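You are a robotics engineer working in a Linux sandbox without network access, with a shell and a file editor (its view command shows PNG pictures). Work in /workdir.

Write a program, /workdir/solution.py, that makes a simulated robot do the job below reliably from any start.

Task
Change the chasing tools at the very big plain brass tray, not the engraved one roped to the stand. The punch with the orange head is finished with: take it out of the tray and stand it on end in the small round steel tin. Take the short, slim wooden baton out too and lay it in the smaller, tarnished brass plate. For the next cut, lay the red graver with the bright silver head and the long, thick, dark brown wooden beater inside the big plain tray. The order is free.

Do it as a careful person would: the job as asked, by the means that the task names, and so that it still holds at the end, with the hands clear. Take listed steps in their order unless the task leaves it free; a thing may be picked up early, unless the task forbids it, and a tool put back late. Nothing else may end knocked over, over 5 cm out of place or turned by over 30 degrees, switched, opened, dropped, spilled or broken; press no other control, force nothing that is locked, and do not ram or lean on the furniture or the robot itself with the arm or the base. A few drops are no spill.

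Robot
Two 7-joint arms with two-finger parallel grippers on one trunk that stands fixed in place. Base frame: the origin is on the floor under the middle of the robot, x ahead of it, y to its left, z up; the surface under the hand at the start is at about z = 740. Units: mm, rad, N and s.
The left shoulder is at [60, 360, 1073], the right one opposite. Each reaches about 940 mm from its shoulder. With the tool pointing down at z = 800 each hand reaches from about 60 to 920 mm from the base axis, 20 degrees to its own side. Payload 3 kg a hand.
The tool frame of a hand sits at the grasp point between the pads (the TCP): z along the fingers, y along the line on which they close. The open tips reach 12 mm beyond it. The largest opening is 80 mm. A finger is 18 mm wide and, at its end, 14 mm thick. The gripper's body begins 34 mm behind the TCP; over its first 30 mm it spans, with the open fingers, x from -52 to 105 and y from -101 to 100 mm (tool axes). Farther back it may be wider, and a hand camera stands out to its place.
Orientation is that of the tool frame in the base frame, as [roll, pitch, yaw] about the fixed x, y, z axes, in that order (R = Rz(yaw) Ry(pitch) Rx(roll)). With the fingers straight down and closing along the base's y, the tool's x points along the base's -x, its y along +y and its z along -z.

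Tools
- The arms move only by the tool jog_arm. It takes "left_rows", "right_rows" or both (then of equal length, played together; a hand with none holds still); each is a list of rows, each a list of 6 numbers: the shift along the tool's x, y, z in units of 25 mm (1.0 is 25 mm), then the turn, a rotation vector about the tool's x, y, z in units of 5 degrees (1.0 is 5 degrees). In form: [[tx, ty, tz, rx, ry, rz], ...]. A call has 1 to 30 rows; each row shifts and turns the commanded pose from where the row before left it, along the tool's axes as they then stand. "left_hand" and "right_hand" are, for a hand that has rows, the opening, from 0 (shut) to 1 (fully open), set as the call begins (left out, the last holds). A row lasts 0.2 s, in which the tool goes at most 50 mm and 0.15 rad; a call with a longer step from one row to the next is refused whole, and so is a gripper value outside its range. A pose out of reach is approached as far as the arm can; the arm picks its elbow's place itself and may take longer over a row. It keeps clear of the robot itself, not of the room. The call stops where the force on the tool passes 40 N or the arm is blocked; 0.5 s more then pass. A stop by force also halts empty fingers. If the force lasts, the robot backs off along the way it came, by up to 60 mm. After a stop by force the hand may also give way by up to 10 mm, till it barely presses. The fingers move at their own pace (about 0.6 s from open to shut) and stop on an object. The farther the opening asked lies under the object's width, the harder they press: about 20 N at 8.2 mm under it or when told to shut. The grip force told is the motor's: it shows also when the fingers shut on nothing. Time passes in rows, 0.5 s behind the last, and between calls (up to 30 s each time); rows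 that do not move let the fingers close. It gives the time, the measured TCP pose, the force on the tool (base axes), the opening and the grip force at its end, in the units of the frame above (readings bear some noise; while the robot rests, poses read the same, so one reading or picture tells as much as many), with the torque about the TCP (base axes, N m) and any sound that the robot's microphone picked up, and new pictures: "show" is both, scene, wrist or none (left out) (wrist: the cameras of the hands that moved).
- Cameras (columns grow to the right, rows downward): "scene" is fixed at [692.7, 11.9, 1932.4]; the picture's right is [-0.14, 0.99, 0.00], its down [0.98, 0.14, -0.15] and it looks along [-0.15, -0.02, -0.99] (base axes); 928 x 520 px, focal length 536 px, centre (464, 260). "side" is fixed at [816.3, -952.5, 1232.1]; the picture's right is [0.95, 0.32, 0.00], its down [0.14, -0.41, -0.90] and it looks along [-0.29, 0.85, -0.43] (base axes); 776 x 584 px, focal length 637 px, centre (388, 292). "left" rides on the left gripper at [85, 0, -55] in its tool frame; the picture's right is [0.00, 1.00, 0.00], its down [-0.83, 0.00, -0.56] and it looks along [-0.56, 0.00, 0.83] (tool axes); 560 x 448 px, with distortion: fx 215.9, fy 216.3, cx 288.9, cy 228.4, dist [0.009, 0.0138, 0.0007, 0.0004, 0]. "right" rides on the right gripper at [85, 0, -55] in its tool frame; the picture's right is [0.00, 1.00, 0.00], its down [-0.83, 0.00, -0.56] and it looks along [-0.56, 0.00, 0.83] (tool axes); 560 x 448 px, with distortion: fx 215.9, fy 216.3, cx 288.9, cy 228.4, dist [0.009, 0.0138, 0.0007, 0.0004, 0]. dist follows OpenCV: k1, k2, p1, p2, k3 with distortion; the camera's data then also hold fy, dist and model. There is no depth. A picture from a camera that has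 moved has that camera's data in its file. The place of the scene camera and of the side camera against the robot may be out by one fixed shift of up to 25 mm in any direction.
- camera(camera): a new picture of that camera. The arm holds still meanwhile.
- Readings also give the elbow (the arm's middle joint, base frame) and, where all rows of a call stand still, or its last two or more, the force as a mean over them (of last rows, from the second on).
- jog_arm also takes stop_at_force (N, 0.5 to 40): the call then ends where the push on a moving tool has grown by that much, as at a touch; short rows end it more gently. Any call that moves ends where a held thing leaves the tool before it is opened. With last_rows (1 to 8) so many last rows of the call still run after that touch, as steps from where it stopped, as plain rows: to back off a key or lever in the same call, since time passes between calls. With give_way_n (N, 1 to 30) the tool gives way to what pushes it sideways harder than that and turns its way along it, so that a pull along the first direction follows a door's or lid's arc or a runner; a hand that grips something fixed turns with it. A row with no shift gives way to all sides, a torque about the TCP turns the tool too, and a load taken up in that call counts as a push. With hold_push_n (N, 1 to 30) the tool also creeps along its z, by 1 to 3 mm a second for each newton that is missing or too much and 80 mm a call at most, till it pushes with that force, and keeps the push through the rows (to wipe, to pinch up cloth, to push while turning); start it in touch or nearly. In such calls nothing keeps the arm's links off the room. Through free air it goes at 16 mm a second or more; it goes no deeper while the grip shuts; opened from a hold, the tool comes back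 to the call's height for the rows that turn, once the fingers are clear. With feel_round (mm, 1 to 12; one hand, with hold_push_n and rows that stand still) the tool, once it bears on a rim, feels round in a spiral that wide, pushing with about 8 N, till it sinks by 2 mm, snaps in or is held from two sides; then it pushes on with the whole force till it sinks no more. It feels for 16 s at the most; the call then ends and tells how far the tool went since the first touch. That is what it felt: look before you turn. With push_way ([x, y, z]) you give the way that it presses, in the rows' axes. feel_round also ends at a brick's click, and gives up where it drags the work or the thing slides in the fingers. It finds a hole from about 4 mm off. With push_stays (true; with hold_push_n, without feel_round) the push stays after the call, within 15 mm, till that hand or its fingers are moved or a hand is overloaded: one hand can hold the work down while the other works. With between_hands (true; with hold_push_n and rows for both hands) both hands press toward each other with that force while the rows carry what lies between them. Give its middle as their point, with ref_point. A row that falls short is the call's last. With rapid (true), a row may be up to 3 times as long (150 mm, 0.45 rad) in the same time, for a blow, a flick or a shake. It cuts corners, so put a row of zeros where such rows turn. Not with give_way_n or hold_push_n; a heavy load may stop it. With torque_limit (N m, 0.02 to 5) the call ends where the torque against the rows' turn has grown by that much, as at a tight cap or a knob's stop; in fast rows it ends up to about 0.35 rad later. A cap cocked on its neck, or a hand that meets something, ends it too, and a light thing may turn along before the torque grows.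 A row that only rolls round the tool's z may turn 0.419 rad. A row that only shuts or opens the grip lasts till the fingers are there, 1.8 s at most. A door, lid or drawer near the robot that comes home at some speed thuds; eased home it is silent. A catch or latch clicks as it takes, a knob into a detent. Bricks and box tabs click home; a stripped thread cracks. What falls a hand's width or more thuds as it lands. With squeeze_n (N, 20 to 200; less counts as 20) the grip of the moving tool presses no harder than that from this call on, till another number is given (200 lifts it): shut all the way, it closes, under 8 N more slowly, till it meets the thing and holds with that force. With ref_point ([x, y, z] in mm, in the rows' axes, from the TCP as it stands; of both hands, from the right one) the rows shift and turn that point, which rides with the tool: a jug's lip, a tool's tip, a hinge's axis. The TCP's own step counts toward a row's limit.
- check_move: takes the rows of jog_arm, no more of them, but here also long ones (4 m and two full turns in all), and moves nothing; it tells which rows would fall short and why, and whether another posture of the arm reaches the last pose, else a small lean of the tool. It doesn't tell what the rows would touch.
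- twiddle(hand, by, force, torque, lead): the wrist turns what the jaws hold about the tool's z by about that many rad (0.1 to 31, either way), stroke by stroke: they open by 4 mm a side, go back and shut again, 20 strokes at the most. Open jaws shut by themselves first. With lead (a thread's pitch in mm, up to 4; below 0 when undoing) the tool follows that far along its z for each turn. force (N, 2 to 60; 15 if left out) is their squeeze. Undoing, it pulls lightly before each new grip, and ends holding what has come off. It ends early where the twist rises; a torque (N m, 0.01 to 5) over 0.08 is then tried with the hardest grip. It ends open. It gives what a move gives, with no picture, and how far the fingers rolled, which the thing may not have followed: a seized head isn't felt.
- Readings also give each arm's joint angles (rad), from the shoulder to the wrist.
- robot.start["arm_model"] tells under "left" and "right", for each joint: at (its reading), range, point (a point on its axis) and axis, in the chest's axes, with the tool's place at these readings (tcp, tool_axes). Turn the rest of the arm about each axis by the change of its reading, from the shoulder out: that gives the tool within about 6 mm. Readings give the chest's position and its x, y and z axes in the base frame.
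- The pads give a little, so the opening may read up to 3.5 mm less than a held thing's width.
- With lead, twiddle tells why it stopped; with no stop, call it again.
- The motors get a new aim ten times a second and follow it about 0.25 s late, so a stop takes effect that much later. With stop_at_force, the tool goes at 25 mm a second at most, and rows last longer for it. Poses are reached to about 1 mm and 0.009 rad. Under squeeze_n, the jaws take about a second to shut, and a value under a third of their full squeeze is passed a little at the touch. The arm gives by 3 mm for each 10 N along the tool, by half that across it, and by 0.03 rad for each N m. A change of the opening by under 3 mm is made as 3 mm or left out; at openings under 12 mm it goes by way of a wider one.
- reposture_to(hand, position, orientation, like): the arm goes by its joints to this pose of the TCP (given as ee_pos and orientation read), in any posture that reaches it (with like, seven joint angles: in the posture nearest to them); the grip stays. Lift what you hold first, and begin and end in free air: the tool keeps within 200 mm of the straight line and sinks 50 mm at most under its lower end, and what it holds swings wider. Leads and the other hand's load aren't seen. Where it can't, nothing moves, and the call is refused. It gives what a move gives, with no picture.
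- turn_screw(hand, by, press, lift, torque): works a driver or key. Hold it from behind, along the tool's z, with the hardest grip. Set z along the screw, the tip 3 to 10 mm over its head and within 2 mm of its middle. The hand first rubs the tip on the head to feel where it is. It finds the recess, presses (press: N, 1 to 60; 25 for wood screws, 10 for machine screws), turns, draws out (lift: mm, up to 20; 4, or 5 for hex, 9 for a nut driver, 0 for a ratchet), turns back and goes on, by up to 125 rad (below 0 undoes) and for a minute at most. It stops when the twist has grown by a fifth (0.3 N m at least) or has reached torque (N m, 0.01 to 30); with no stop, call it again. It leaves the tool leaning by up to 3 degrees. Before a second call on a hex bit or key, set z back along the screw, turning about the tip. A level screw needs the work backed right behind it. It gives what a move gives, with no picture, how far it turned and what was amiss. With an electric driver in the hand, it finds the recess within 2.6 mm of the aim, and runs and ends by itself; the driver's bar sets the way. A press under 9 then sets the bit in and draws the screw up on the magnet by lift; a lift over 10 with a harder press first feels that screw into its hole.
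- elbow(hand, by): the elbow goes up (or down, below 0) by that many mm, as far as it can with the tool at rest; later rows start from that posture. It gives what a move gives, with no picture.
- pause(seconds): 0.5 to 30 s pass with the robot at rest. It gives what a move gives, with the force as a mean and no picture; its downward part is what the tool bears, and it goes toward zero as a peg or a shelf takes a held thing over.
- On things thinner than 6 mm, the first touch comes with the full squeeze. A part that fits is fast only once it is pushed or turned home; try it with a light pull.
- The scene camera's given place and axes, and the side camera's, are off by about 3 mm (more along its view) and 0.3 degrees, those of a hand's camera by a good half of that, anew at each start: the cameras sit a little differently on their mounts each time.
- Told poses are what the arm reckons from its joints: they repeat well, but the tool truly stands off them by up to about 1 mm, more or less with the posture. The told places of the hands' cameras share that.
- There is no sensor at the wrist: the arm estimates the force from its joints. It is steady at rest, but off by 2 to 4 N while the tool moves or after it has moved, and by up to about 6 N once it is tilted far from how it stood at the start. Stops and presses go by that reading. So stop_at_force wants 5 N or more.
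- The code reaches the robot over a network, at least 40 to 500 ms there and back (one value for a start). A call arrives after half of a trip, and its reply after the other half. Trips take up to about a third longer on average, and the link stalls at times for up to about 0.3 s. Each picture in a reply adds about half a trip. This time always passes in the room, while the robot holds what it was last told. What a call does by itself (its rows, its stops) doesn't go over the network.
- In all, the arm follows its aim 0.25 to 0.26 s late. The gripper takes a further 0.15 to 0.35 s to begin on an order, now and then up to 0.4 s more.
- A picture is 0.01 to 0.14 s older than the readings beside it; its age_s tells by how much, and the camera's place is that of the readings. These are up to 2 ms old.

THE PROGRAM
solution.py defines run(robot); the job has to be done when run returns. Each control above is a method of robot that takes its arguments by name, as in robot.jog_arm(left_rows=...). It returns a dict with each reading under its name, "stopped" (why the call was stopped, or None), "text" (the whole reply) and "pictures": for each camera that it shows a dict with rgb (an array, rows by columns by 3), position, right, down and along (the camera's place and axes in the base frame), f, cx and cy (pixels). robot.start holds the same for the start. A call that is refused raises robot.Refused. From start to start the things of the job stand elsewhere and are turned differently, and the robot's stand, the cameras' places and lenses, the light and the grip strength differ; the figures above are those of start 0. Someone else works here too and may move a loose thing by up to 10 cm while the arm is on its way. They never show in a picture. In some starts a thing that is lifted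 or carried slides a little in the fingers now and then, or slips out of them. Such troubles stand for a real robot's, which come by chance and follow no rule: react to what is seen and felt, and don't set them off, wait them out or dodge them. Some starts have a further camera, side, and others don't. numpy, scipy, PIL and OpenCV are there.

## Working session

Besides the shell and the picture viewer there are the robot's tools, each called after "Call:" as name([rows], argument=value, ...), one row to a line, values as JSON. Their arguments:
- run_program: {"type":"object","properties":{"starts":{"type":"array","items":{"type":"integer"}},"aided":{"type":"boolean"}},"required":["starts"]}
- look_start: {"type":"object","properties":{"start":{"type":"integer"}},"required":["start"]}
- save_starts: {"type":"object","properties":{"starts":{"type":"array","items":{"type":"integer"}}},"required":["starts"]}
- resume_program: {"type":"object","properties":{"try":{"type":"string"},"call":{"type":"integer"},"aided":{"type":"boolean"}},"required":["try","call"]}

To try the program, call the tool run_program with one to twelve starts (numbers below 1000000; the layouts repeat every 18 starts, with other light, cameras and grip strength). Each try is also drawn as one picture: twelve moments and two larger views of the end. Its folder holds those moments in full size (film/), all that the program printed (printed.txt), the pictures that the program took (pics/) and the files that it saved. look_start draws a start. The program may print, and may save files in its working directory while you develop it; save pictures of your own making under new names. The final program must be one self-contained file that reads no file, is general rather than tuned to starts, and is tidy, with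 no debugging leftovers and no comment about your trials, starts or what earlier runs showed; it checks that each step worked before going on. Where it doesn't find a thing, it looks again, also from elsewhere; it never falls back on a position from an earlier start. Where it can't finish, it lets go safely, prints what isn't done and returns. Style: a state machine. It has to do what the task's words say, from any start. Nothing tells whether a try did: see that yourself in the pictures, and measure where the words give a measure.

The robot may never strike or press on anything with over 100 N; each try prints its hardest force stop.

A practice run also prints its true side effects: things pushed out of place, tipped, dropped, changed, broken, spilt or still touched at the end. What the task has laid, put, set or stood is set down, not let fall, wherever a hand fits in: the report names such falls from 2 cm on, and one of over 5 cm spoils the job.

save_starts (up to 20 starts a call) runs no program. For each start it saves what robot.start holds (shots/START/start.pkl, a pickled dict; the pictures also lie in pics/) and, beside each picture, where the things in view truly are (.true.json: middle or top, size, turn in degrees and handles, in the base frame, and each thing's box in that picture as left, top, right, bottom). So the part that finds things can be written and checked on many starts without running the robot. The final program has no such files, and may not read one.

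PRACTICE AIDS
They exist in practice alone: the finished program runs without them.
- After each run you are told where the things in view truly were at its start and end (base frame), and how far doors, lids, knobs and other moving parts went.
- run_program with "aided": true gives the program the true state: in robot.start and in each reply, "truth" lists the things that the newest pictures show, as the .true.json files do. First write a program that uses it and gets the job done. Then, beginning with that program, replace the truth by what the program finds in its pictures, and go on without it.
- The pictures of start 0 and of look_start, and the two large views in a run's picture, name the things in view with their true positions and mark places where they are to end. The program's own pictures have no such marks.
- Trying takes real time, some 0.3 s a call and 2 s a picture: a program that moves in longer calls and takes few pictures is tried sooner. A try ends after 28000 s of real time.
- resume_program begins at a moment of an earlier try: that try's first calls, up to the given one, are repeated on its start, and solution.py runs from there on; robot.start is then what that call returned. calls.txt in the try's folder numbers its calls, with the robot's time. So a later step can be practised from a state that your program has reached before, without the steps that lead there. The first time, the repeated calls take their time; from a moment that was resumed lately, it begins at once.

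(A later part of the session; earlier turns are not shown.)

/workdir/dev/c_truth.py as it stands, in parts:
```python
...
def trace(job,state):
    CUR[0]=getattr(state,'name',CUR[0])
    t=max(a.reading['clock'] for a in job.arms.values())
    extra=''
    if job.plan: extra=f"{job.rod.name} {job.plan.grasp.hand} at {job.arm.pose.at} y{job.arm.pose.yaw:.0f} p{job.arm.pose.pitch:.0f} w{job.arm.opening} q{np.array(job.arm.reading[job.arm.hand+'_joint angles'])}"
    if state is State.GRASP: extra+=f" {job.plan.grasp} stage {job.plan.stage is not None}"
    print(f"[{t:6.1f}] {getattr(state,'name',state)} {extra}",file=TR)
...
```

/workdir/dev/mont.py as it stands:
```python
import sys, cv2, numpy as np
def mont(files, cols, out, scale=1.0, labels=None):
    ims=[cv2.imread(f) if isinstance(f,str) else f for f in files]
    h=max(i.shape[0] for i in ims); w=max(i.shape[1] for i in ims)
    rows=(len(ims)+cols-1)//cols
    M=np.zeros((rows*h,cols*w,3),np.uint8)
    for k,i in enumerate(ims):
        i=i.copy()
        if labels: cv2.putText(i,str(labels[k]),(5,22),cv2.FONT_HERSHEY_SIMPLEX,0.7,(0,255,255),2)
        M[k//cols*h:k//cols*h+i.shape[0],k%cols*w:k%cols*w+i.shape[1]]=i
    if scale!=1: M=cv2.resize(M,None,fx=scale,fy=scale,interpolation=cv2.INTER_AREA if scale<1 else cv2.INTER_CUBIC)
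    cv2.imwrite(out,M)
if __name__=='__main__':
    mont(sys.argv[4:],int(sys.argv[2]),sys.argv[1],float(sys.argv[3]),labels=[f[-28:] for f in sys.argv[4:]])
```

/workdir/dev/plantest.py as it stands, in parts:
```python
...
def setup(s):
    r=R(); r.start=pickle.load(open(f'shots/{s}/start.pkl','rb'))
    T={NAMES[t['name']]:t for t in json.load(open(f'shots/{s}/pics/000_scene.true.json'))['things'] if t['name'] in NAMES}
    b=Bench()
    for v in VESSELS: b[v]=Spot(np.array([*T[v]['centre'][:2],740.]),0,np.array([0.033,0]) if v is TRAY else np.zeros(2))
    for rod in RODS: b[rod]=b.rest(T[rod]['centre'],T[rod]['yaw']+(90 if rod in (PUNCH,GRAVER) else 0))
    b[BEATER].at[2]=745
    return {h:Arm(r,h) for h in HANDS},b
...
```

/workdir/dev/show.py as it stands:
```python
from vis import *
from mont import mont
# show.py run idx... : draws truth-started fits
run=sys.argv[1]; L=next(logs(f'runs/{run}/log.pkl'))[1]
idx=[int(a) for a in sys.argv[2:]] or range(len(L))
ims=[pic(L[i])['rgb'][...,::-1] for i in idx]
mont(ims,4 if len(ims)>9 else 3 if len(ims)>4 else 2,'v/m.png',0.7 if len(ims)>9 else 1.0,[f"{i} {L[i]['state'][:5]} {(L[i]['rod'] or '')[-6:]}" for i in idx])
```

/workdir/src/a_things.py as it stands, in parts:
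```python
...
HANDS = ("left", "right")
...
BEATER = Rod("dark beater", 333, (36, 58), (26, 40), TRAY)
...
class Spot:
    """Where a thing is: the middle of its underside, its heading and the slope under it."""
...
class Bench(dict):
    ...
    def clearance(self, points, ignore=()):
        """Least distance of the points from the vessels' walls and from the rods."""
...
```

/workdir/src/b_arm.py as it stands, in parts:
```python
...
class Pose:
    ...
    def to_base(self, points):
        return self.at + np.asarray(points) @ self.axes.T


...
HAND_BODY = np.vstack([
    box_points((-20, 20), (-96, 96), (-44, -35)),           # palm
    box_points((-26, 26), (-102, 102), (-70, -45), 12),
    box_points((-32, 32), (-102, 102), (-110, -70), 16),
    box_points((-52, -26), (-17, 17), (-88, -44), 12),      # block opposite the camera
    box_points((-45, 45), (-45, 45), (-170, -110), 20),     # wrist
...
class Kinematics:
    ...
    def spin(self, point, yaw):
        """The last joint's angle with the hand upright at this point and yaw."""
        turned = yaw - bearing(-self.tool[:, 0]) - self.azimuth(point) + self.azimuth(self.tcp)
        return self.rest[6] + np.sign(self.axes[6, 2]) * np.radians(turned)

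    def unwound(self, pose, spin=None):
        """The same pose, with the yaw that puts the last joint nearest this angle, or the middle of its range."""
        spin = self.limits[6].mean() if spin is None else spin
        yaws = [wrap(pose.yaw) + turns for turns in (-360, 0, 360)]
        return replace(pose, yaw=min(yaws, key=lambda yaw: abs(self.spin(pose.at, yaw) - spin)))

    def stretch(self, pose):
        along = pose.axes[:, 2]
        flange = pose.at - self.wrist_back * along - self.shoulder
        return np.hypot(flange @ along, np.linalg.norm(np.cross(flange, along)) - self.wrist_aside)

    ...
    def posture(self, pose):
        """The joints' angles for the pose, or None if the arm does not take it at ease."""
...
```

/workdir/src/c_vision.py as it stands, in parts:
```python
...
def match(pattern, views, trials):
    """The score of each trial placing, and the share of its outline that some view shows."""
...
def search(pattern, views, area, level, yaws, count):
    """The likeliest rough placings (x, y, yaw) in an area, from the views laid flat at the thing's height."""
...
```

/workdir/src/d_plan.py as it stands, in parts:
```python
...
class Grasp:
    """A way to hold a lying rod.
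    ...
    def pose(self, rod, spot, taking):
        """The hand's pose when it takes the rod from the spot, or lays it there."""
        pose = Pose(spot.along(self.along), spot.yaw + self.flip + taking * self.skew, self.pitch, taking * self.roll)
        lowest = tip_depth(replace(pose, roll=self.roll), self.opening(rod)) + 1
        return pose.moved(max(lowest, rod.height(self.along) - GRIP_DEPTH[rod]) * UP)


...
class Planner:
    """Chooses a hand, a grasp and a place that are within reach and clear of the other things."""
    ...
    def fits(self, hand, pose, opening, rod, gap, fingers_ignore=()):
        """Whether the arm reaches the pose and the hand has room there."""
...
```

Call:
run_program(starts=[100,101,102,103,104,105], aided=true)

```text
start 100: the program ran to its end; ended at 439 s after 197 calls; force stops 0; side effects: none; picture: runs/015_start100/film.png
truly, at the start (base frame, mm): orange-headed punch middle [488.0, 390.0, 751.0], turned -90.0 degrees; punch tin middle [516.0, 99.0, 775.0], turned -81.0 degrees; short wooden baton middle [560.0, 280.0, 760.0], turned 0.0 degrees; tarnished brass plate middle [445.0, -321.0, 751.0], turned -45.0 degrees; red graver middle [430.0, 21.0, 745.0], turned 0.0 degrees; big blank tray middle [564.0, 390.0, 775.0], turned -90.0 degrees; dark wooden beater middle [826.0, 111.0, 766.0], turned 35.0 degrees; black-headed punch middle [852.0, -5.0, 744.0], turned 70.0 degrees; black footed tray middle [846.0, -294.0, 799.0], turned 0.0 degrees; black footed tray middle [847.0, -292.0, 782.0], turned -45.0 degrees; black footed tray middle [848.0, -290.0, 765.0], turned -90.0 degrees
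truly, at the end (base frame, mm): orange-headed punch middle [507.0, 112.0, 785.0], turned -142.0 degrees; punch tin middle [516.0, 99.0, 775.0], turned -80.0 degrees; short wooden baton middle [443.0, -325.0, 758.0], turned -1.0 degrees; tarnished brass plate middle [445.0, -321.0, 751.0], turned -45.0 degrees; red graver middle [474.0, 441.0, 751.0], turned -1.0 degrees; big blank tray middle [564.0, 390.0, 775.0], turned -90.0 degrees; dark wooden beater middle [565.0, 389.0, 770.0], turned 55.0 degrees
CARRY: the steel tin is not where it was

start 101: the program ran to its end; ended at 245 s after 112 calls; force stops 0; side effects: none; picture: runs/015_start101/film.png
truly, at the start (base frame, mm): orange-headed punch middle [488.0, 290.0, 751.0], turned -90.0 degrees; punch tin middle [521.0, -48.0, 775.0], turned 78.0 degrees; short wooden baton middle [560.0, 180.0, 760.0], turned 0.0 degrees; tarnished brass plate middle [472.0, -382.0, 751.0], turned -82.0 degrees; red graver middle [430.0, -79.0, 745.0], turned 0.0 degrees; big blank tray middle [564.0, 290.0, 775.0], turned -90.0 degrees; dark wooden beater middle [826.0, 11.0, 766.0], turned 35.0 degrees; black footed tray middle [846.0, -395.0, 799.0], turned 0.0 degrees; black footed tray middle [847.0, -392.0, 782.0], turned -45.0 degrees; black footed tray middle [848.0, -390.0, 765.0], turned -90.0 degrees
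truly, at the end (base frame, mm): orange-headed punch middle [513.0, -36.0, 785.0], turned -160.0 degrees; punch tin middle [521.0, -48.0, 775.0], turned 78.0 degrees; short wooden baton middle [465.0, -382.0, 758.0], turned -1.0 degrees; tarnished brass plate middle [472.0, -382.0, 751.0], turned -82.0 degrees; red graver middle [628.0, 282.0, 756.0], turned 52.0 degrees; big blank tray middle [564.0, 290.0, 775.0], turned -90.0 degrees; dark wooden beater middle [560.0, 287.0, 770.0], turned 34.0 degrees

start 102: the program ran to its end; ended at 423 s after 184 calls; force stops 1, the hardest at 40 N; side effects: none; picture: runs/015_start102/film.png
truly, at the start (base frame, mm): orange-headed punch middle [488.0, 240.0, 751.0], turned -90.0 degrees; punch tin middle [514.0, -115.0, 775.0], turned -14.0 degrees; short wooden baton middle [560.0, 130.0, 760.0], turned 0.0 degrees; tarnished brass plate middle [476.0, -351.0, 751.0], turned -16.0 degrees; red graver middle [430.0, -129.0, 745.0], turned 0.0 degrees; big blank tray middle [564.0, 240.0, 775.0], turned -90.0 degrees; dark wooden beater middle [826.0, -39.0, 766.0], turned 35.0 degrees; black footed tray middle [846.0, -445.0, 799.0], turned 0.0 degrees; black footed tray middle [847.0, -442.0, 782.0], turned -45.0 degrees; black footed tray middle [848.0, -440.0, 765.0], turned -90.0 degrees; black-headed punch middle [852.0, -156.0, 744.0], turned 70.0 degrees
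truly, at the end (base frame, mm): orange-headed punch middle [507.0, -100.0, 785.0], turned -163.0 degrees; punch tin middle [514.0, -115.0, 775.0], turned -14.0 degrees; short wooden baton middle [477.0, -352.0, 758.0], turned 0.0 degrees; tarnished brass plate middle [476.0, -351.0, 751.0], turned -16.0 degrees; red graver middle [566.0, 372.0, 755.0], turned -70.0 degrees; big blank tray middle [562.0, 242.0, 775.0], turned -90.0 degrees; dark wooden beater middle [719.0, 64.0, 761.0], turned 52.0 degrees
truly, parts that move: phone clamp jaw slides from 0 (shut) to 18 (open) mm: -0.1 at the start, -0.1 to -0.1 on the way, -0.1 at the end
The dark beater or a vessel is not where it was.
CARRY: the big plain tray is not where it was
SET_DOWN: right hand: stopped in row 16 (right hand): the force on the tool passed its limit at 40 N (the readings are from after the stop); the commanded pose is now the measured one
Not done: the dark beater is not seen in the big plain tray.

start 103: the program ran to its end; ended at 280 s after 113 calls; force stops 0; side effects: none; picture: runs/015_start103/film.png
truly, at the start (base frame, mm): orange-headed punch middle [488.0, 290.0, 751.0], turned -90.0 degrees; punch tin middle [507.0, -179.0, 775.0], turned -120.0 degrees; short wooden baton middle [560.0, 180.0, 760.0], turned 0.0 degrees; tarnished brass plate middle [450.0, -461.0, 751.0], turned 62.0 degrees; red graver middle [430.0, -79.0, 745.0], turned 0.0 degrees; big blank tray middle [564.0, 290.0, 775.0], turned -90.0 degrees; dark wooden beater middle [826.0, 11.0, 766.0], turned 35.0 degrees; power bank middle [711.0, 586.0, 749.0], turned -180.0 degrees; black footed tray middle [846.0, -394.0, 799.0], turned 0.0 degrees
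truly, at the end (base frame, mm): orange-headed punch middle [507.0, -161.0, 786.0], turned -170.0 degrees; punch tin middle [507.0, -179.0, 775.0], turned -120.0 degrees; short wooden baton middle [451.0, -464.0, 758.0], turned -1.0 degrees; tarnished brass plate middle [450.0, -461.0, 751.0], turned 62.0 degrees; red graver middle [517.0, 386.0, 753.0], turned 1.0 degrees; big blank tray middle [564.0, 290.0, 775.0], turned -90.0 degrees; dark wooden beater middle [559.0, 290.0, 770.0], turned 35.0 degrees
truly, parts that move: phone clamp jaw slides from 0 (shut) to 18 (open) mm: -0.1 at the start, -0.1 to -0.1 on the way, -0.1 at the end

start 104: the program ran to its end; ended at 248 s after 115 calls; force stops 0; side effects: none; picture: runs/015_start104/film.png
truly, at the start (base frame, mm): orange-headed punch middle [538.0, 340.0, 751.0], turned -90.0 degrees; punch tin middle [552.0, -17.0, 775.0], turned 125.0 degrees; short wooden baton middle [610.0, 230.0, 760.0], turned 0.0 degrees; tarnished brass plate middle [507.0, -264.0, 751.0], turned -163.0 degrees; red graver middle [480.0, -29.0, 745.0], turned 0.0 degrees; big blank tray middle [614.0, 340.0, 775.0], turned -90.0 degrees; dark wooden beater middle [876.0, 61.0, 766.0], turned 35.0 degrees; black footed tray middle [896.0, -345.0, 799.0], turned 0.0 degrees; black footed tray middle [897.0, -342.0, 782.0], turned -45.0 degrees; black footed tray middle [898.0, -340.0, 765.0], turned -90.0 degrees; black-headed punch middle [902.0, -56.0, 744.0], turned 70.0 degrees
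truly, at the end (base frame, mm): orange-headed punch middle [548.0, -2.0, 785.0], turned -159.0 degrees; punch tin middle [552.0, -17.0, 775.0], turned 125.0 degrees; short wooden baton middle [502.0, -268.0, 758.0], turned 0.0 degrees; tarnished brass plate middle [507.0, -264.0, 751.0], turned -163.0 degrees; red graver middle [704.0, 289.0, 757.0], turned -75.0 degrees; big blank tray middle [614.0, 340.0, 775.0], turned -90.0 degrees; dark wooden beater middle [618.0, 342.0, 771.0], turned 45.0 degrees

start 105: the program ran to its end; ended at 275 s after 114 calls; force stops 0; side effects: none; picture: runs/015_start105/film.png
truly, at the start (base frame, mm): orange-headed punch middle [488.0, 340.0, 751.0], turned -90.0 degrees; punch tin middle [539.0, 16.0, 775.0], turned 84.0 degrees; short wooden baton middle [560.0, 230.0, 760.0], turned 0.0 degrees; tarnished brass plate middle [424.0, -268.0, 751.0], turned 77.0 degrees; red graver middle [430.0, -29.0, 745.0], turned 0.0 degrees; big blank tray middle [564.0, 340.0, 775.0], turned -90.0 degrees; dark wooden beater middle [826.0, 61.0, 766.0], turned 35.0 degrees
truly, at the end (base frame, mm): orange-headed punch middle [531.0, 32.0, 786.0], turned -150.0 degrees; punch tin middle [539.0, 16.0, 775.0], turned 84.0 degrees; short wooden baton middle [423.0, -271.0, 758.0], turned 0.0 degrees; tarnished brass plate middle [424.0, -268.0, 751.0], turned 77.0 degrees; red graver middle [637.0, 330.0, 757.0], turned -80.0 degrees; big blank tray middle [564.0, 340.0, 775.0], turned -90.0 degrees; dark wooden beater middle [560.0, 338.0, 770.0], turned 44.0 degrees
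```

```bash
cd /workdir && grep -n -A75 "APPROACH dark" runs/015_start102/trace.txt | cut -c1-150 | grep -v -E "plate|baton|graver|tin  " | head -70; echo; grep -B12 -A2 '!!' runs/015_start100/trace.txt | cut -c1-150
```

```text
57:[ 115.2] APPROACH dark beater right at [ 513.6 -124.2  939.4] y110 p-10 w80.0
58-    look 13
59-      beater ok  sc 1.13 sh 0.70 oth 0.30 at [849.6 -21.4 744. ] y35 err [29.4  0.8 -0.4]
60-    look 14
61-      beater ok  sc 0.94 sh 0.65 oth 0.51 at [825.7 -40.1 744. ] y35 err [-0.9 -0.7  0.2]
62-    look 15
63-      beater LOW sc 0.83 sh 0.59 oth 0.34 at [864.8  -6.5 744. ] y35 err [50.4  4.4 -0.1]
64-[ 146.7] SURVEY 
65-    look 16
66-    look 17
67-    look 18
68-    look 19
69-      tray   ok  sc 1.01 sh 1.00 oth 0.13 at [562.6 238.5 740. ] y0 err [-1.4 -1.5] slope [ 2.5 -0.9]
73-      beater ok  sc 1.02 sh 1.00 oth 0.72 at [824.2 -41.6 744. ] y36 err [-3.  -1.1  0.6]
75-[ 169.1] CHOOSE 
76:[ 169.1] APPROACH dark beater right at [ 599.9  -80.6 1099.9] y-0 p-5 w80.0
77-    look 20
78-      beater ok  sc 1.14 sh 0.70 oth 0.35 at [847.2 -22.7 744. ] y34 err [26.8  1.2 -0.8]
79-    look 21
80-      beater ok  sc 0.93 sh 0.65 oth 0.00 at [824.5 -40.1 744. ] y34 err [-1.9  0.  -0.5]
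81-    look 22
82-      beater ok  sc 0.91 sh 0.59 oth 0.35 at [865.   -4.3 744. ] y36 err [51.8  6.1  0.7]
83-[ 209.6] GRASP dark beater right at [832.6 -34.5 849.5] y34 p18 w80.0 s-40 flip0 p18 r0 sk0 stage False
84-      left -0.7 stopped None
85-[ 218.3] CARRY dark beater right at [832.8 -27.  791.5] y36 p18 w48.3
86-    look 23
87-      moved dark wooden beater ((826.0, -39.0, 766.0), 35.0, 0) -> ((521.0, 209.0, 893.0), 35.0, 0)
88-      tray   ok  sc 0.57 sh 0.07 oth 0.29 at [577.2 252.4 740. ] y0 err [13.2 12.4]
89-    look 24
90-      tray   ok  sc 0.56 sh 0.07 oth 0.31 at [576.8 252.2 740. ] y0 err [12.8 12.2]
91-    look 25
92-      tray   LOW sc 0.54 sh 0.07 oth 0.23 at [578.  252.5 740. ] y0 err [14.  12.5]
93-    look 26
94-      tray   LOW sc 0.55 sh 0.07 oth 0.21 at [578.1 252.2 740. ] y0 err [14.1 12.2]
95-   !! Trouble('the big plain tray is not where it was')
96-[ 230.3] RECOVER dark beater right at [530.7 215.3 894.5] y36 p18 w48.3
97-[ 231.9] CARRY dark beater right at [530.7 215.3 894.5] y36 p18 w48.3
98-[ 232.9] SET_DOWN dark beater right at [530.8 215.5 895.2] y36 p18 w48.3
99-   !! Trouble('right hand: stopped in row 16 (right hand): the force on the tool passed its limit at 40 N (the readings are from after the stop); t
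100-[ 236.7] RECOVER dark beater right at [776.2  32.5 891.3] y40 p17 w51.4
101-[ 245.7] SURVEY 
102-    look 27
103-      moved big blank tray ((564.0, 240.0, 775.0), -90.0, 2) -> ((562.0, 242.0, 775.0), -90.0, 2)
104-      moved dark wooden beater ((521.0, 209.0, 893.0), 35.0, 0) -> ((719.0, 64.0, 761.0), 52.0, 178)
105-    look 28
106-    look 29
107-    look 30
108-      tray   ok  sc 1.02 sh 1.00 oth 0.15 at [560.2 240.2 740. ] y0 err [-1.8 -1.8] slope [ 2.3 -0.3]
112-      beater LOW sc 0.73 sh 1.00 oth 0.67 at [719.   60.2 744. ] y51 err [-3.  -2.3 -0.8]
114-    look 31
115-    look 32
116-    look 33
117-    look 34
118-      tray   ok  sc 0.95 sh 1.00 oth 0.12 at [560. 240. 740.] y0 err [-2. -2.] slope [2.2 0.5]
122-      beater LOW sc 0.59 sh 1.00 oth 0.39 at [725.5  52.6 744. ] y47 err [ -4.9 -12.1  -5.3]
124-[ 299.9] CHOOSE 
126-    look 35
129-    look 36
133-      left -4.6 stopped stopped in row 15 (left hand): the f
135-    look 37
137-      tray   ok  sc 1.00 sh 0.38 oth 0.30 at [559.7 243.1 740. ] y0 err [-2.3  1.1]
139-      left 0.2 stopped stopped in row 13 (left hand): the fo
141-    look 38
144-[ 356.4] CHOOSE 
145-[ 356.4] SURVEY 
146-    look 39
147-    look 40
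148-    look 41
149-    look 42
150-      tray   ok  sc 1.03 sh 1.00 oth 0.14 at [560.3 240.5 740. ] y0 err [-1.7 -1.5] slope [ 2.1 -0.6]

      tin    ok  sc 0.97 sh 1.00 oth 0.48 at [518.2 100.2 740. ] y0 err [2.2 1.2]
    look 19
      moved orange-headed punch ((483.0, 46.0, 888.0), -142.0, 64) -> ((511.0, 109.0, 913.0), -141.0, 8)
      tin    ok  sc 0.84 sh 0.43 oth 0.23 at [516.4 105.9 740. ] y0 err [0.4 6.9]
      hold slide -1.9 lean 10.1 middle [512.1 108.5 915. ] ([511.0, 109.0, 913.0], 8)
    look 20
      moved orange-headed punch ((511.0, 109.0, 913.0), -141.0, 8) -> ((483.0, 46.0, 888.0), -142.0, 64)
      tin    ok  sc 0.97 sh 1.00 oth 0.48 at [518.1 100.1 740. ] y0 err [2.1 1.1]
    look 21
      moved orange-headed punch ((483.0, 46.0, 888.0), -142.0, 64) -> ((510.0, 109.0, 912.0), -141.0, 9)
      tin    ok  sc 0.93 sh 0.39 oth 0.43 at [516.5 101.4 740. ] y0 err [0.5 2.4]
      hold slide -2.0 lean 9.1 middle [511.2 109.2 914.5] ([510.0, 109.0, 912.0], 9)
   !! Trouble('the steel tin is not where it was')
[ 201.6] RECOVER orange-headed punch right at [513.1 106.5 950.5] y128 p56 w12.6
[ 203.5] CARRY orange-headed punch right at [513.1 106.5 950.3] y128 p56 w12.6
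```

```bash
cd /workdir && python3 dev/show.py 015_start102 13 14 15 23 28 30
```

```text
(no output)
```

View /workdir/v/m.png

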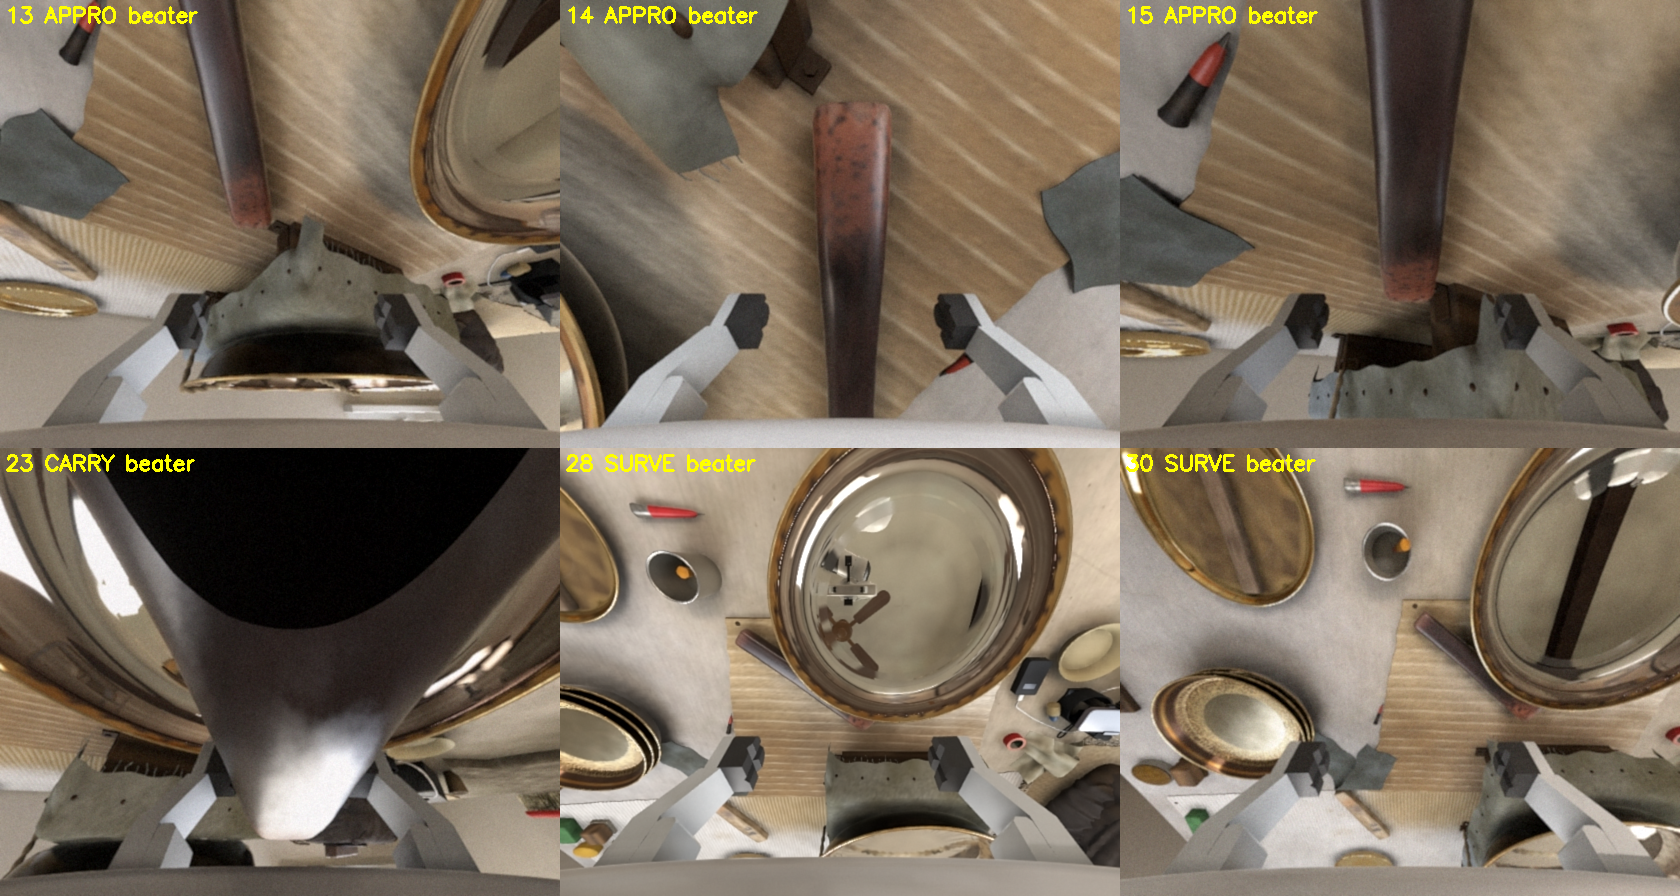

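```bash
cd /workdir && cat > dev/t5.py <<'EOF'
from plantest import *
arms,b=setup(12)
np.set_printoptions(precision=2, suppress=True)
for h in HANDS: print(h,arms[h].model.limits.T)
for x,y in ((826,-39),(876,11),(876,61),(776,-39),(826,111)):
  s=Spot(np.array([x,y,744.]),35)
  for h in HANDS:
    m=arms[h].model
    for yaw in (215,-145):
      for along,roll,sk in ((10,0,0),(10,0,-8),(10,0,8),(10,8,0),(10,-8,0),(-30,0,0)):
        p=Grasp(h,along,180,-31,roll,sk,0).pose(BEATER,s,True); p.yaw=yaw+sk
        if abs(m.spin(p.at,p.yaw))<3.3: print(x,y,h,yaw,along,roll,sk,'spin %.2f stretch %.0f'%(m.spin(p.at,p.yaw),m.stretch(p)),m.posture(p))
  if x==876 and y==61: break
EOF
python3 dev/t5.py
```

```text
left [[-2.86 -1.73 -2.86  0.1  -2.86 -0.58 -3.65]
 [ 2.86  1.73  2.86  3.04  2.86  3.12  2.08]]
right [[-2.86 -1.73 -2.86  0.1  -2.86 -0.58 -3.65]
 [ 2.86  1.73  2.86  3.04  2.86  3.12  2.08]]
826 -39 left -145 10 0 0 spin -2.07 stretch 750 None
826 -39 left -145 10 0 -8 spin -2.20 stretch 740 None
826 -39 left -145 10 0 8 spin -1.93 stretch 762 None
826 -39 left -145 10 8 0 spin -2.07 stretch 733 None
826 -39 left -145 10 -8 0 spin -2.07 stretch 770 None
826 -39 left -145 -30 0 0 spin -2.02 stretch 736 None
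826 -39 right 215 10 0 -8 spin -3.23 stretch 680 [ 0.33  1.21  0.1   1.13 -0.09  0.27 -3.2 ]
826 -39 right -145 10 0 0 spin 2.91 stretch 682 None
826 -39 right -145 10 0 -8 spin 3.05 stretch 680 None
826 -39 right -145 10 0 8 spin 2.77 stretch 684 None
826 -39 right -145 10 8 0 spin 2.91 stretch 679 None
826 -39 right -145 10 -8 0 spin 2.91 stretch 685 None
826 -39 right -145 -30 0 0 spin 2.90 stretch 644 None
876 11 left -145 10 0 0 spin -2.14 stretch 768 None
876 11 left -145 10 0 -8 spin -2.28 stretch 758 None
876 11 left -145 10 0 8 spin -2.00 stretch 780 None
876 11 left -145 10 8 0 spin -2.14 stretch 752 None
876 11 left -145 10 -8 0 spin -2.14 stretch 787 None
876 11 left -145 -30 0 0 spin -2.10 stretch 751 None
876 11 right 215 10 0 -8 spin -3.20 stretch 744 None
876 11 right -145 10 0 0 spin 2.94 stretch 745 None
876 11 right -145 10 0 -8 spin 3.08 stretch 744 None
876 11 right -145 10 0 8 spin 2.80 stretch 747 None
876 11 right -145 10 8 0 spin 2.94 stretch 743 None
876 11 right -145 10 -8 0 spin 2.94 stretch 748 None
876 11 right -145 -30 0 0 spin 2.93 stretch 707 None
876 61 left -145 10 0 0 spin -2.19 stretch 747 None
876 61 left -145 10 0 -8 spin -2.33 stretch 737 None
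876 61 left -145 10 0 8 spin -2.05 stretch 757 None
876 61 left -145 10 8 0 spin -2.19 stretch 731 None
876 61 left -145 10 -8 0 spin -2.19 stretch 764 None
876 61 left -145 -30 0 0 spin -2.16 stretch 728 None
876 61 right 215 10 0 0 spin -3.29 stretch 766 None
876 61 right 215 10 0 -8 spin -3.15 stretch 765 None
876 61 right 215 10 8 0 spin -3.29 stretch 764 None
876 61 right 215 10 -8 0 spin -3.29 stretch 768 None
876 61 right 215 -30 0 0 spin -3.30 stretch 728 None
876 61 right -145 10 0 0 spin 2.99 stretch 766 None
876 61 right -145 10 0 -8 spin 3.13 stretch 765 None
876 61 right -145 10 0 8 spin 2.85 stretch 768 None
876 61 right -145 10 8 0 spin 2.99 stretch 764 None
876 61 right -145 10 -8 0 spin 2.99 stretch 768 None
876 61 right -145 -30 0 0 spin 2.99 stretch 728 None
```

```bash
cd /workdir && cat > dev/t5.py <<'EOF'
from plantest import *
np.set_printoptions(precision=2, suppress=True)
for st in (0,12,17):
  arms,b=setup(st); m=arms['right'].model; s=b[BEATER]
  p=m.unwound(Grasp('right',10,180,-31,0,0,0).pose(BEATER,s,True)); print(st,m.rest,p,m.spin(p.at,p.yaw),m.posture(p))
  m.MARGIN=-1; print(m.posture(p)); m.MARGIN=0.15
  P=Planner(arms,b); print(P.fits('right',p,80,BEATER,10), b.clearance(p.to_base(HAND_BODY),(BEATER,)))
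EOF
python3 dev/t5.py; grep -h "CARRY dark beater right" runs/0{06,08,12}*/trace.txt | cut -c1-150
```

```text
0 [ 0.22 -0.32  0.15  2.28  0.05  1.18  0.34] Pose(at=array([834.19, -33.26, 770.42]), yaw=215.0, pitch=-31, roll=0) -3.3964404856094426 [ 0.27  1.22  0.18  1.12 -0.03  0.29 -3.44]
[ 0.27  1.22  0.18  1.12 -0.03  0.29 -3.44]
True 46.09772228646444
12 [ 0.11 -0.19  0.1   2.28  0.02  1.05  0.19] Pose(at=array([834.19, -33.26, 770.42]), yaw=215.0, pitch=-31, roll=0) -3.3693859196177787 None
[ 0.31  1.21  0.13  1.12  0.08  0.29 -3.5 ]
False 46.09772228646444
17 [ 0.18  0.18  0.09  1.92 -0.02  1.04  0.28] Pose(at=array([834.19, -33.26, 770.42]), yaw=215.0, pitch=-31, roll=0) -3.341015886907317 None
[ 0.32  1.21  0.12  1.12  0.1   0.29 -3.51]
False 46.09772228646444
[ 122.2] CARRY dark beater right at [833.8  16.5 794.9] y215 p-31 w48.1 q[ 0.4  1.2  0.1  1.   0.   0.4 -3.4]grep: runs/006*/trace.txt: No such file or directory
grep: runs/008*/trace.txt: No such file or directory
```

```bash
cd /workdir && for r in runs/015*; do echo $r; grep -E "moved (punch tin|tarn|big|black|power|cream)|hold " $r/trace.txt | cut -c1-130 | head -8; done; grep -hE "LOW|nothing" runs/015*/trace.txt | cut -c1-120; cat > dev/stat.py <<'EOF'
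import re,sys,glob,numpy as np,collections
D=collections.defaultdict(list)
for f in sorted(sum((glob.glob(f'runs/{p}/trace.txt') for p in sys.argv[1:]),[])):
    st=None
    for l in open(f):
        m=re.match(r'\[ *[\d.]+\] (\w+)',l)
        if m: st=m[1]; rod=(re.search(r'(baton|punch|beater|graver)',l) or [0,''])[1]
        m=re.match(r' +(\w+) +(ok |LOW) sc (\S+) sh (\S+) oth (\S+) .*?(?:err \[(.*?)\])?(?: slope.*)?$',l)
        if m: D[m[1],st].append([float(m[3]),float(m[4]),float(m[5])]+([float(x) for x in m[6].split()]+[0])[:3] if m[6] else [float(m[3]),float(m[4]),float(m[5]),0,0,0])
        m=re.match(r' +left (\S+) stopped',l)
        if m: D['~left '+rod,st].append([float(m[1])]*6)
np.set_printoptions(precision=1,suppress=True)
for k in sorted(D):
    A=np.array(D[k])
    if k[0][0]=='~': print(k,len(A),np.percentile(A[:,0],[0,10,50,90,100]))
    else: print(f"{k[0]:6s} {k[1][:6]:6s} n{len(A):3d} sc {A[:,0].min():.2f} {np.percentile(A[:,0],10):.2f} {np.median(A[:,0]):.2f} sh {A[:,1].min():.2f} oth {A[:,2].max():.2f}"+(f" err {np.median(A[:,3:],0)} max {np.abs(A[:,3:]).max(0)}" if A[:,3:].any() else ''))
EOF
python3 dev/stat.py '015_start10[01345]'
```

```text
runs/015_start100
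      hold slide -1.9 lean 11.7 middle [512.2 108.1 916.2] ([511.0, 108.0, 914.0], 10)
      hold slide -1.3 lean 10.0 middle [512.1 108.8 914.5] ([510.0, 109.0, 912.0], 8)
      hold slide -1.9 lean 10.1 middle [512.1 108.5 915. ] ([511.0, 109.0, 913.0], 8)
      hold slide -2.0 lean 9.1 middle [511.2 109.2 914.5] ([510.0, 109.0, 912.0], 9)
      hold slide -2.9 lean 10.6 middle [512.  108.5 917.8] ([511.0, 108.0, 916.0], 10)
runs/015_start101
      hold slide 3.1 lean 8.6 middle [512.9 -39.3 910.3] ([514.0, -39.0, 911.0], 10)
runs/015_start102
      hold slide 0.6 lean 7.4 middle [ 506.8 -102.8  913.3] ([507.0, -103.0, 911.0], 7)
      moved big blank tray ((564.0, 240.0, 775.0), -90.0, 2) -> ((562.0, 242.0, 775.0), -90.0, 2)
runs/015_start103
      hold slide 0.3 lean 15.2 middle [ 509.7 -174.1  913.4] ([508.0, -171.0, 912.0], 10)
runs/015_start104
      hold slide 1.0 lean 11.4 middle [552.  -10.4 913.6] ([551.0, -8.0, 915.0], 9)
runs/015_start105
      hold slide 0.5 lean 13.7 middle [535.8  22.6 914.5] ([535.0, 24.0, 913.0], 10)
      beater LOW sc 0.83 sh 0.59 oth 0.34 at [864.8  -6.5 744. ] y35 err [50.4  4.4 -0.1]
      tray   LOW sc 0.54 sh 0.07 oth 0.23 at [578.  252.5 740. ] y0 err [14.  12.5]
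      tray   LOW sc 0.55 sh 0.07 oth 0.21 at [578.1 252.2 740. ] y0 err [14.1 12.2]
      beater LOW sc 0.73 sh 1.00 oth 0.67 at [719.   60.2 744. ] y51 err [-3.  -2.3 -0.8]
      beater LOW sc 0.59 sh 1.00 oth 0.39 at [725.5  52.6 744. ] y47 err [ -4.9 -12.1  -5.3]
      beater LOW sc 0.82 sh 0.48 oth 0.74 at [166.6 324.3 744. ] y92 err [-135.   595.6   40.2]
      beater LOW sc 0.59 sh 1.00 oth 0.39 at [727.3  54.2 744. ] y47 err [ -2.6 -12.6  -5.3]
baton  APPROA n 10 sc 1.03 1.10 1.19 sh 1.00 oth 0.86 err [ 1.6  0.1 -0.5] max [9.  3.  1.2]
baton  CONFIR n  5 sc 1.23 1.29 1.43 sh 1.00 oth 0.43 err [1.7 0.5 0. ] max [3.8 2.4 0.4]
baton  SURVEY n 11 sc 1.17 1.19 1.29 sh 1.00 oth 0.73 err [ 1.7 -0.2  0.1] max [4.4 3.7 1.1]
beater APPROA n 10 sc 0.95 0.99 1.16 sh 0.72 oth 0.20 err [ 0.9 -1.5 -0.1] max [7.3 4.3 0.6]
beater CONFIR n  5 sc 0.97 1.00 1.18 sh 0.87 oth 0.57 err [ 0.3 -0.7  0.6] max [4.3 3.3 1. ]
beater SURVEY n 11 sc 1.07 1.07 1.15 sh 1.00 oth 0.79 err [ 3.   0.  -0.5] max [6.5 1.9 0.7]
graver APPROA n 10 sc 1.47 1.47 1.51 sh 1.00 oth 0.44 err [-1.6 -0.5 -0.5] max [2.2 2.9 0.8]
graver CONFIR n  5 sc 1.41 1.43 1.46 sh 1.00 oth 0.54 err [-1.3 -0.4 -2.9] max [  2.5   3.3 119.5]
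graver SURVEY n 11 sc 1.07 1.11 1.31 sh 1.00 oth 0.72 err [-0.3 -0.9 -1.3] max [  4.3   2.9 118.5]
plate  APPROA n  4 sc 0.76 0.76 0.84 sh 0.74 oth 0.48 err [ 0.3 -1.9  0. ] max [3.4 6.3 0. ]
plate  CARRY  n  5 sc 0.87 0.87 0.89 sh 0.70 oth 0.30 err [1.7 1.1 0. ] max [3.4 6.5 0. ]
plate  CONFIR n  5 sc 0.89 0.89 0.90 sh 1.00 oth 0.19 err [2.5 0.8 0. ] max [6.7 2.8 0. ]
plate  SURVEY n 11 sc 1.00 1.00 1.04 sh 1.00 oth 0.41 err [ 0.2 -3.4  0. ] max [3.6 4.4 0. ]
punch  APPROA n 15 sc 1.35 1.43 1.48 sh 1.00 oth 0.90 err [ 0.4 -0.1  0.2] max [2.5 3.3 0.7]
punch  CONFIR n  2 sc 1.37 1.38 1.40 sh 1.00 oth 0.85 err [ 0.1 -0.3  0.7] max [1.2 1.4 0.9]
punch  SURVEY n  6 sc 1.10 1.13 1.19 sh 1.00 oth 0.90 err [-1.4 -1.8 -0.4] max [3.6 3.  1.5]
tin    APPROA n 10 sc 0.88 0.91 0.97 sh 0.76 oth 0.47 err [ 1.1 -0.4  0. ] max [2.4 4.5 0. ]
tin    CARRY  n 18 sc 0.84 0.93 0.97 sh 0.39 oth 0.53 err [1.6 1.  0. ] max [2.7 6.9 0. ]
tin    CONFIR n  8 sc 0.62 0.75 0.84 sh 0.76 oth 0.55 err [ 0.9 -0.5  0. ] max [2.5 2.7 0. ]
tin    SURVEY n 11 sc 0.75 0.81 0.88 sh 1.00 oth 0.54 err [ 0.5 -0.2  0. ] max [2.9 2.  0. ]
tray   CARRY  n 10 sc 0.71 0.74 0.83 sh 0.20 oth 0.39 err [ 5.  -2.1  0. ] max [9.6 9.6 0. ]
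tray   SURVEY n 11 sc 0.99 0.99 1.04 sh 0.97 oth 0.35 err [1.6 0.6 0. ] max [3.2 2.3 0. ]
('~left baton', 'GRASP') 5 [-0.6 -0.6 -0.2 -0.   0. ]
('~left baton', 'SET_DOWN') 5 [-0.4 -0.3  0.7  6.   9. ]
('~left beater', 'GRASP') 5 [-0.7 -0.6 -0.5  0.1  0.2]
('~left beater', 'SET_DOWN') 5 [-1.2 -1.2 -1.   1.3  2.8]
('~left graver', 'GRASP') 5 [-5.3 -5.  -4.5 -4.2 -4.1]
('~left graver', 'SET_DOWN') 5 [-2.  -1.7  0.1  0.8  1.2]
('~left punch', 'GRASP') 7 [-4.7 -4.4 -2.  -1.2 -0.9]
('~left punch', 'SET_DOWN') 7 [-4.2 -3.8 -0.4  0.2  0.6]
```

```bash
cd /workdir && for w in baton beater; do for r in runs/015*; do awk -v w=$w '/^\[/{st=($0~/APPROACH/ && $0~w)} st && $1==w {sub(/.*err/,""); printf "%s ", $0} END{print ""}' $r/trace.txt; done; done; grep -h "graver.*err" runs/015*/trace.txt | grep -E " -?1[01][0-9]\.[0-9]*\]" | head -3
```

```text
 [ 2.9 -2.3 -0.6]  [ 3.3 -0.2  0.1] 
 [ 0.9  1.3 -0.5]  [ 9.  -0.3 -1.1] 
 [0.7 2.4 0.4]  [0.  1.3 0.1] 
 [1.4 1.4 0.1]  [-2.2 -1.  -1.2] 
 [ 1.8 -0.9 -0.9]  [6.  1.7 0.3] 
 [ 1.4  0.5 -0.5]  [0.8 3.  0.4] 
 [0.2 0.5 0.5]  [ 1.7  1.1 -0.1] 
 [-0.6 -2.3 -0.6]  [ 6.8 -1.6 -0.6] 
 [29.4  0.8 -0.4]  [-0.9 -0.7  0.2]  [50.4  4.4 -0.1]  [26.8  1.2 -0.8]  [-1.9  0.  -0.5]  [51.8  6.1  0.7] 
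 [ 3.4 -1.2 -0.1]  [ 5.7 -1.4  0.3] 
 [-0.4 -1.8 -0.2]  [-2.  -0.9 -0.5] 
 [-0.5 -4.3 -0.1]  [ 7.3 -3.8  0.2] 
      graver ok  sc 1.50 sh 1.00 oth 0.00 at [627.3 279.9 750.9] y22 err [  -0.7    2.1 -119.5]
      graver ok  sc 1.16 sh 1.00 oth 0.64 at [631.5 282.5 751.1] y23 err [  -2.5   -2.6 -118.5]
```

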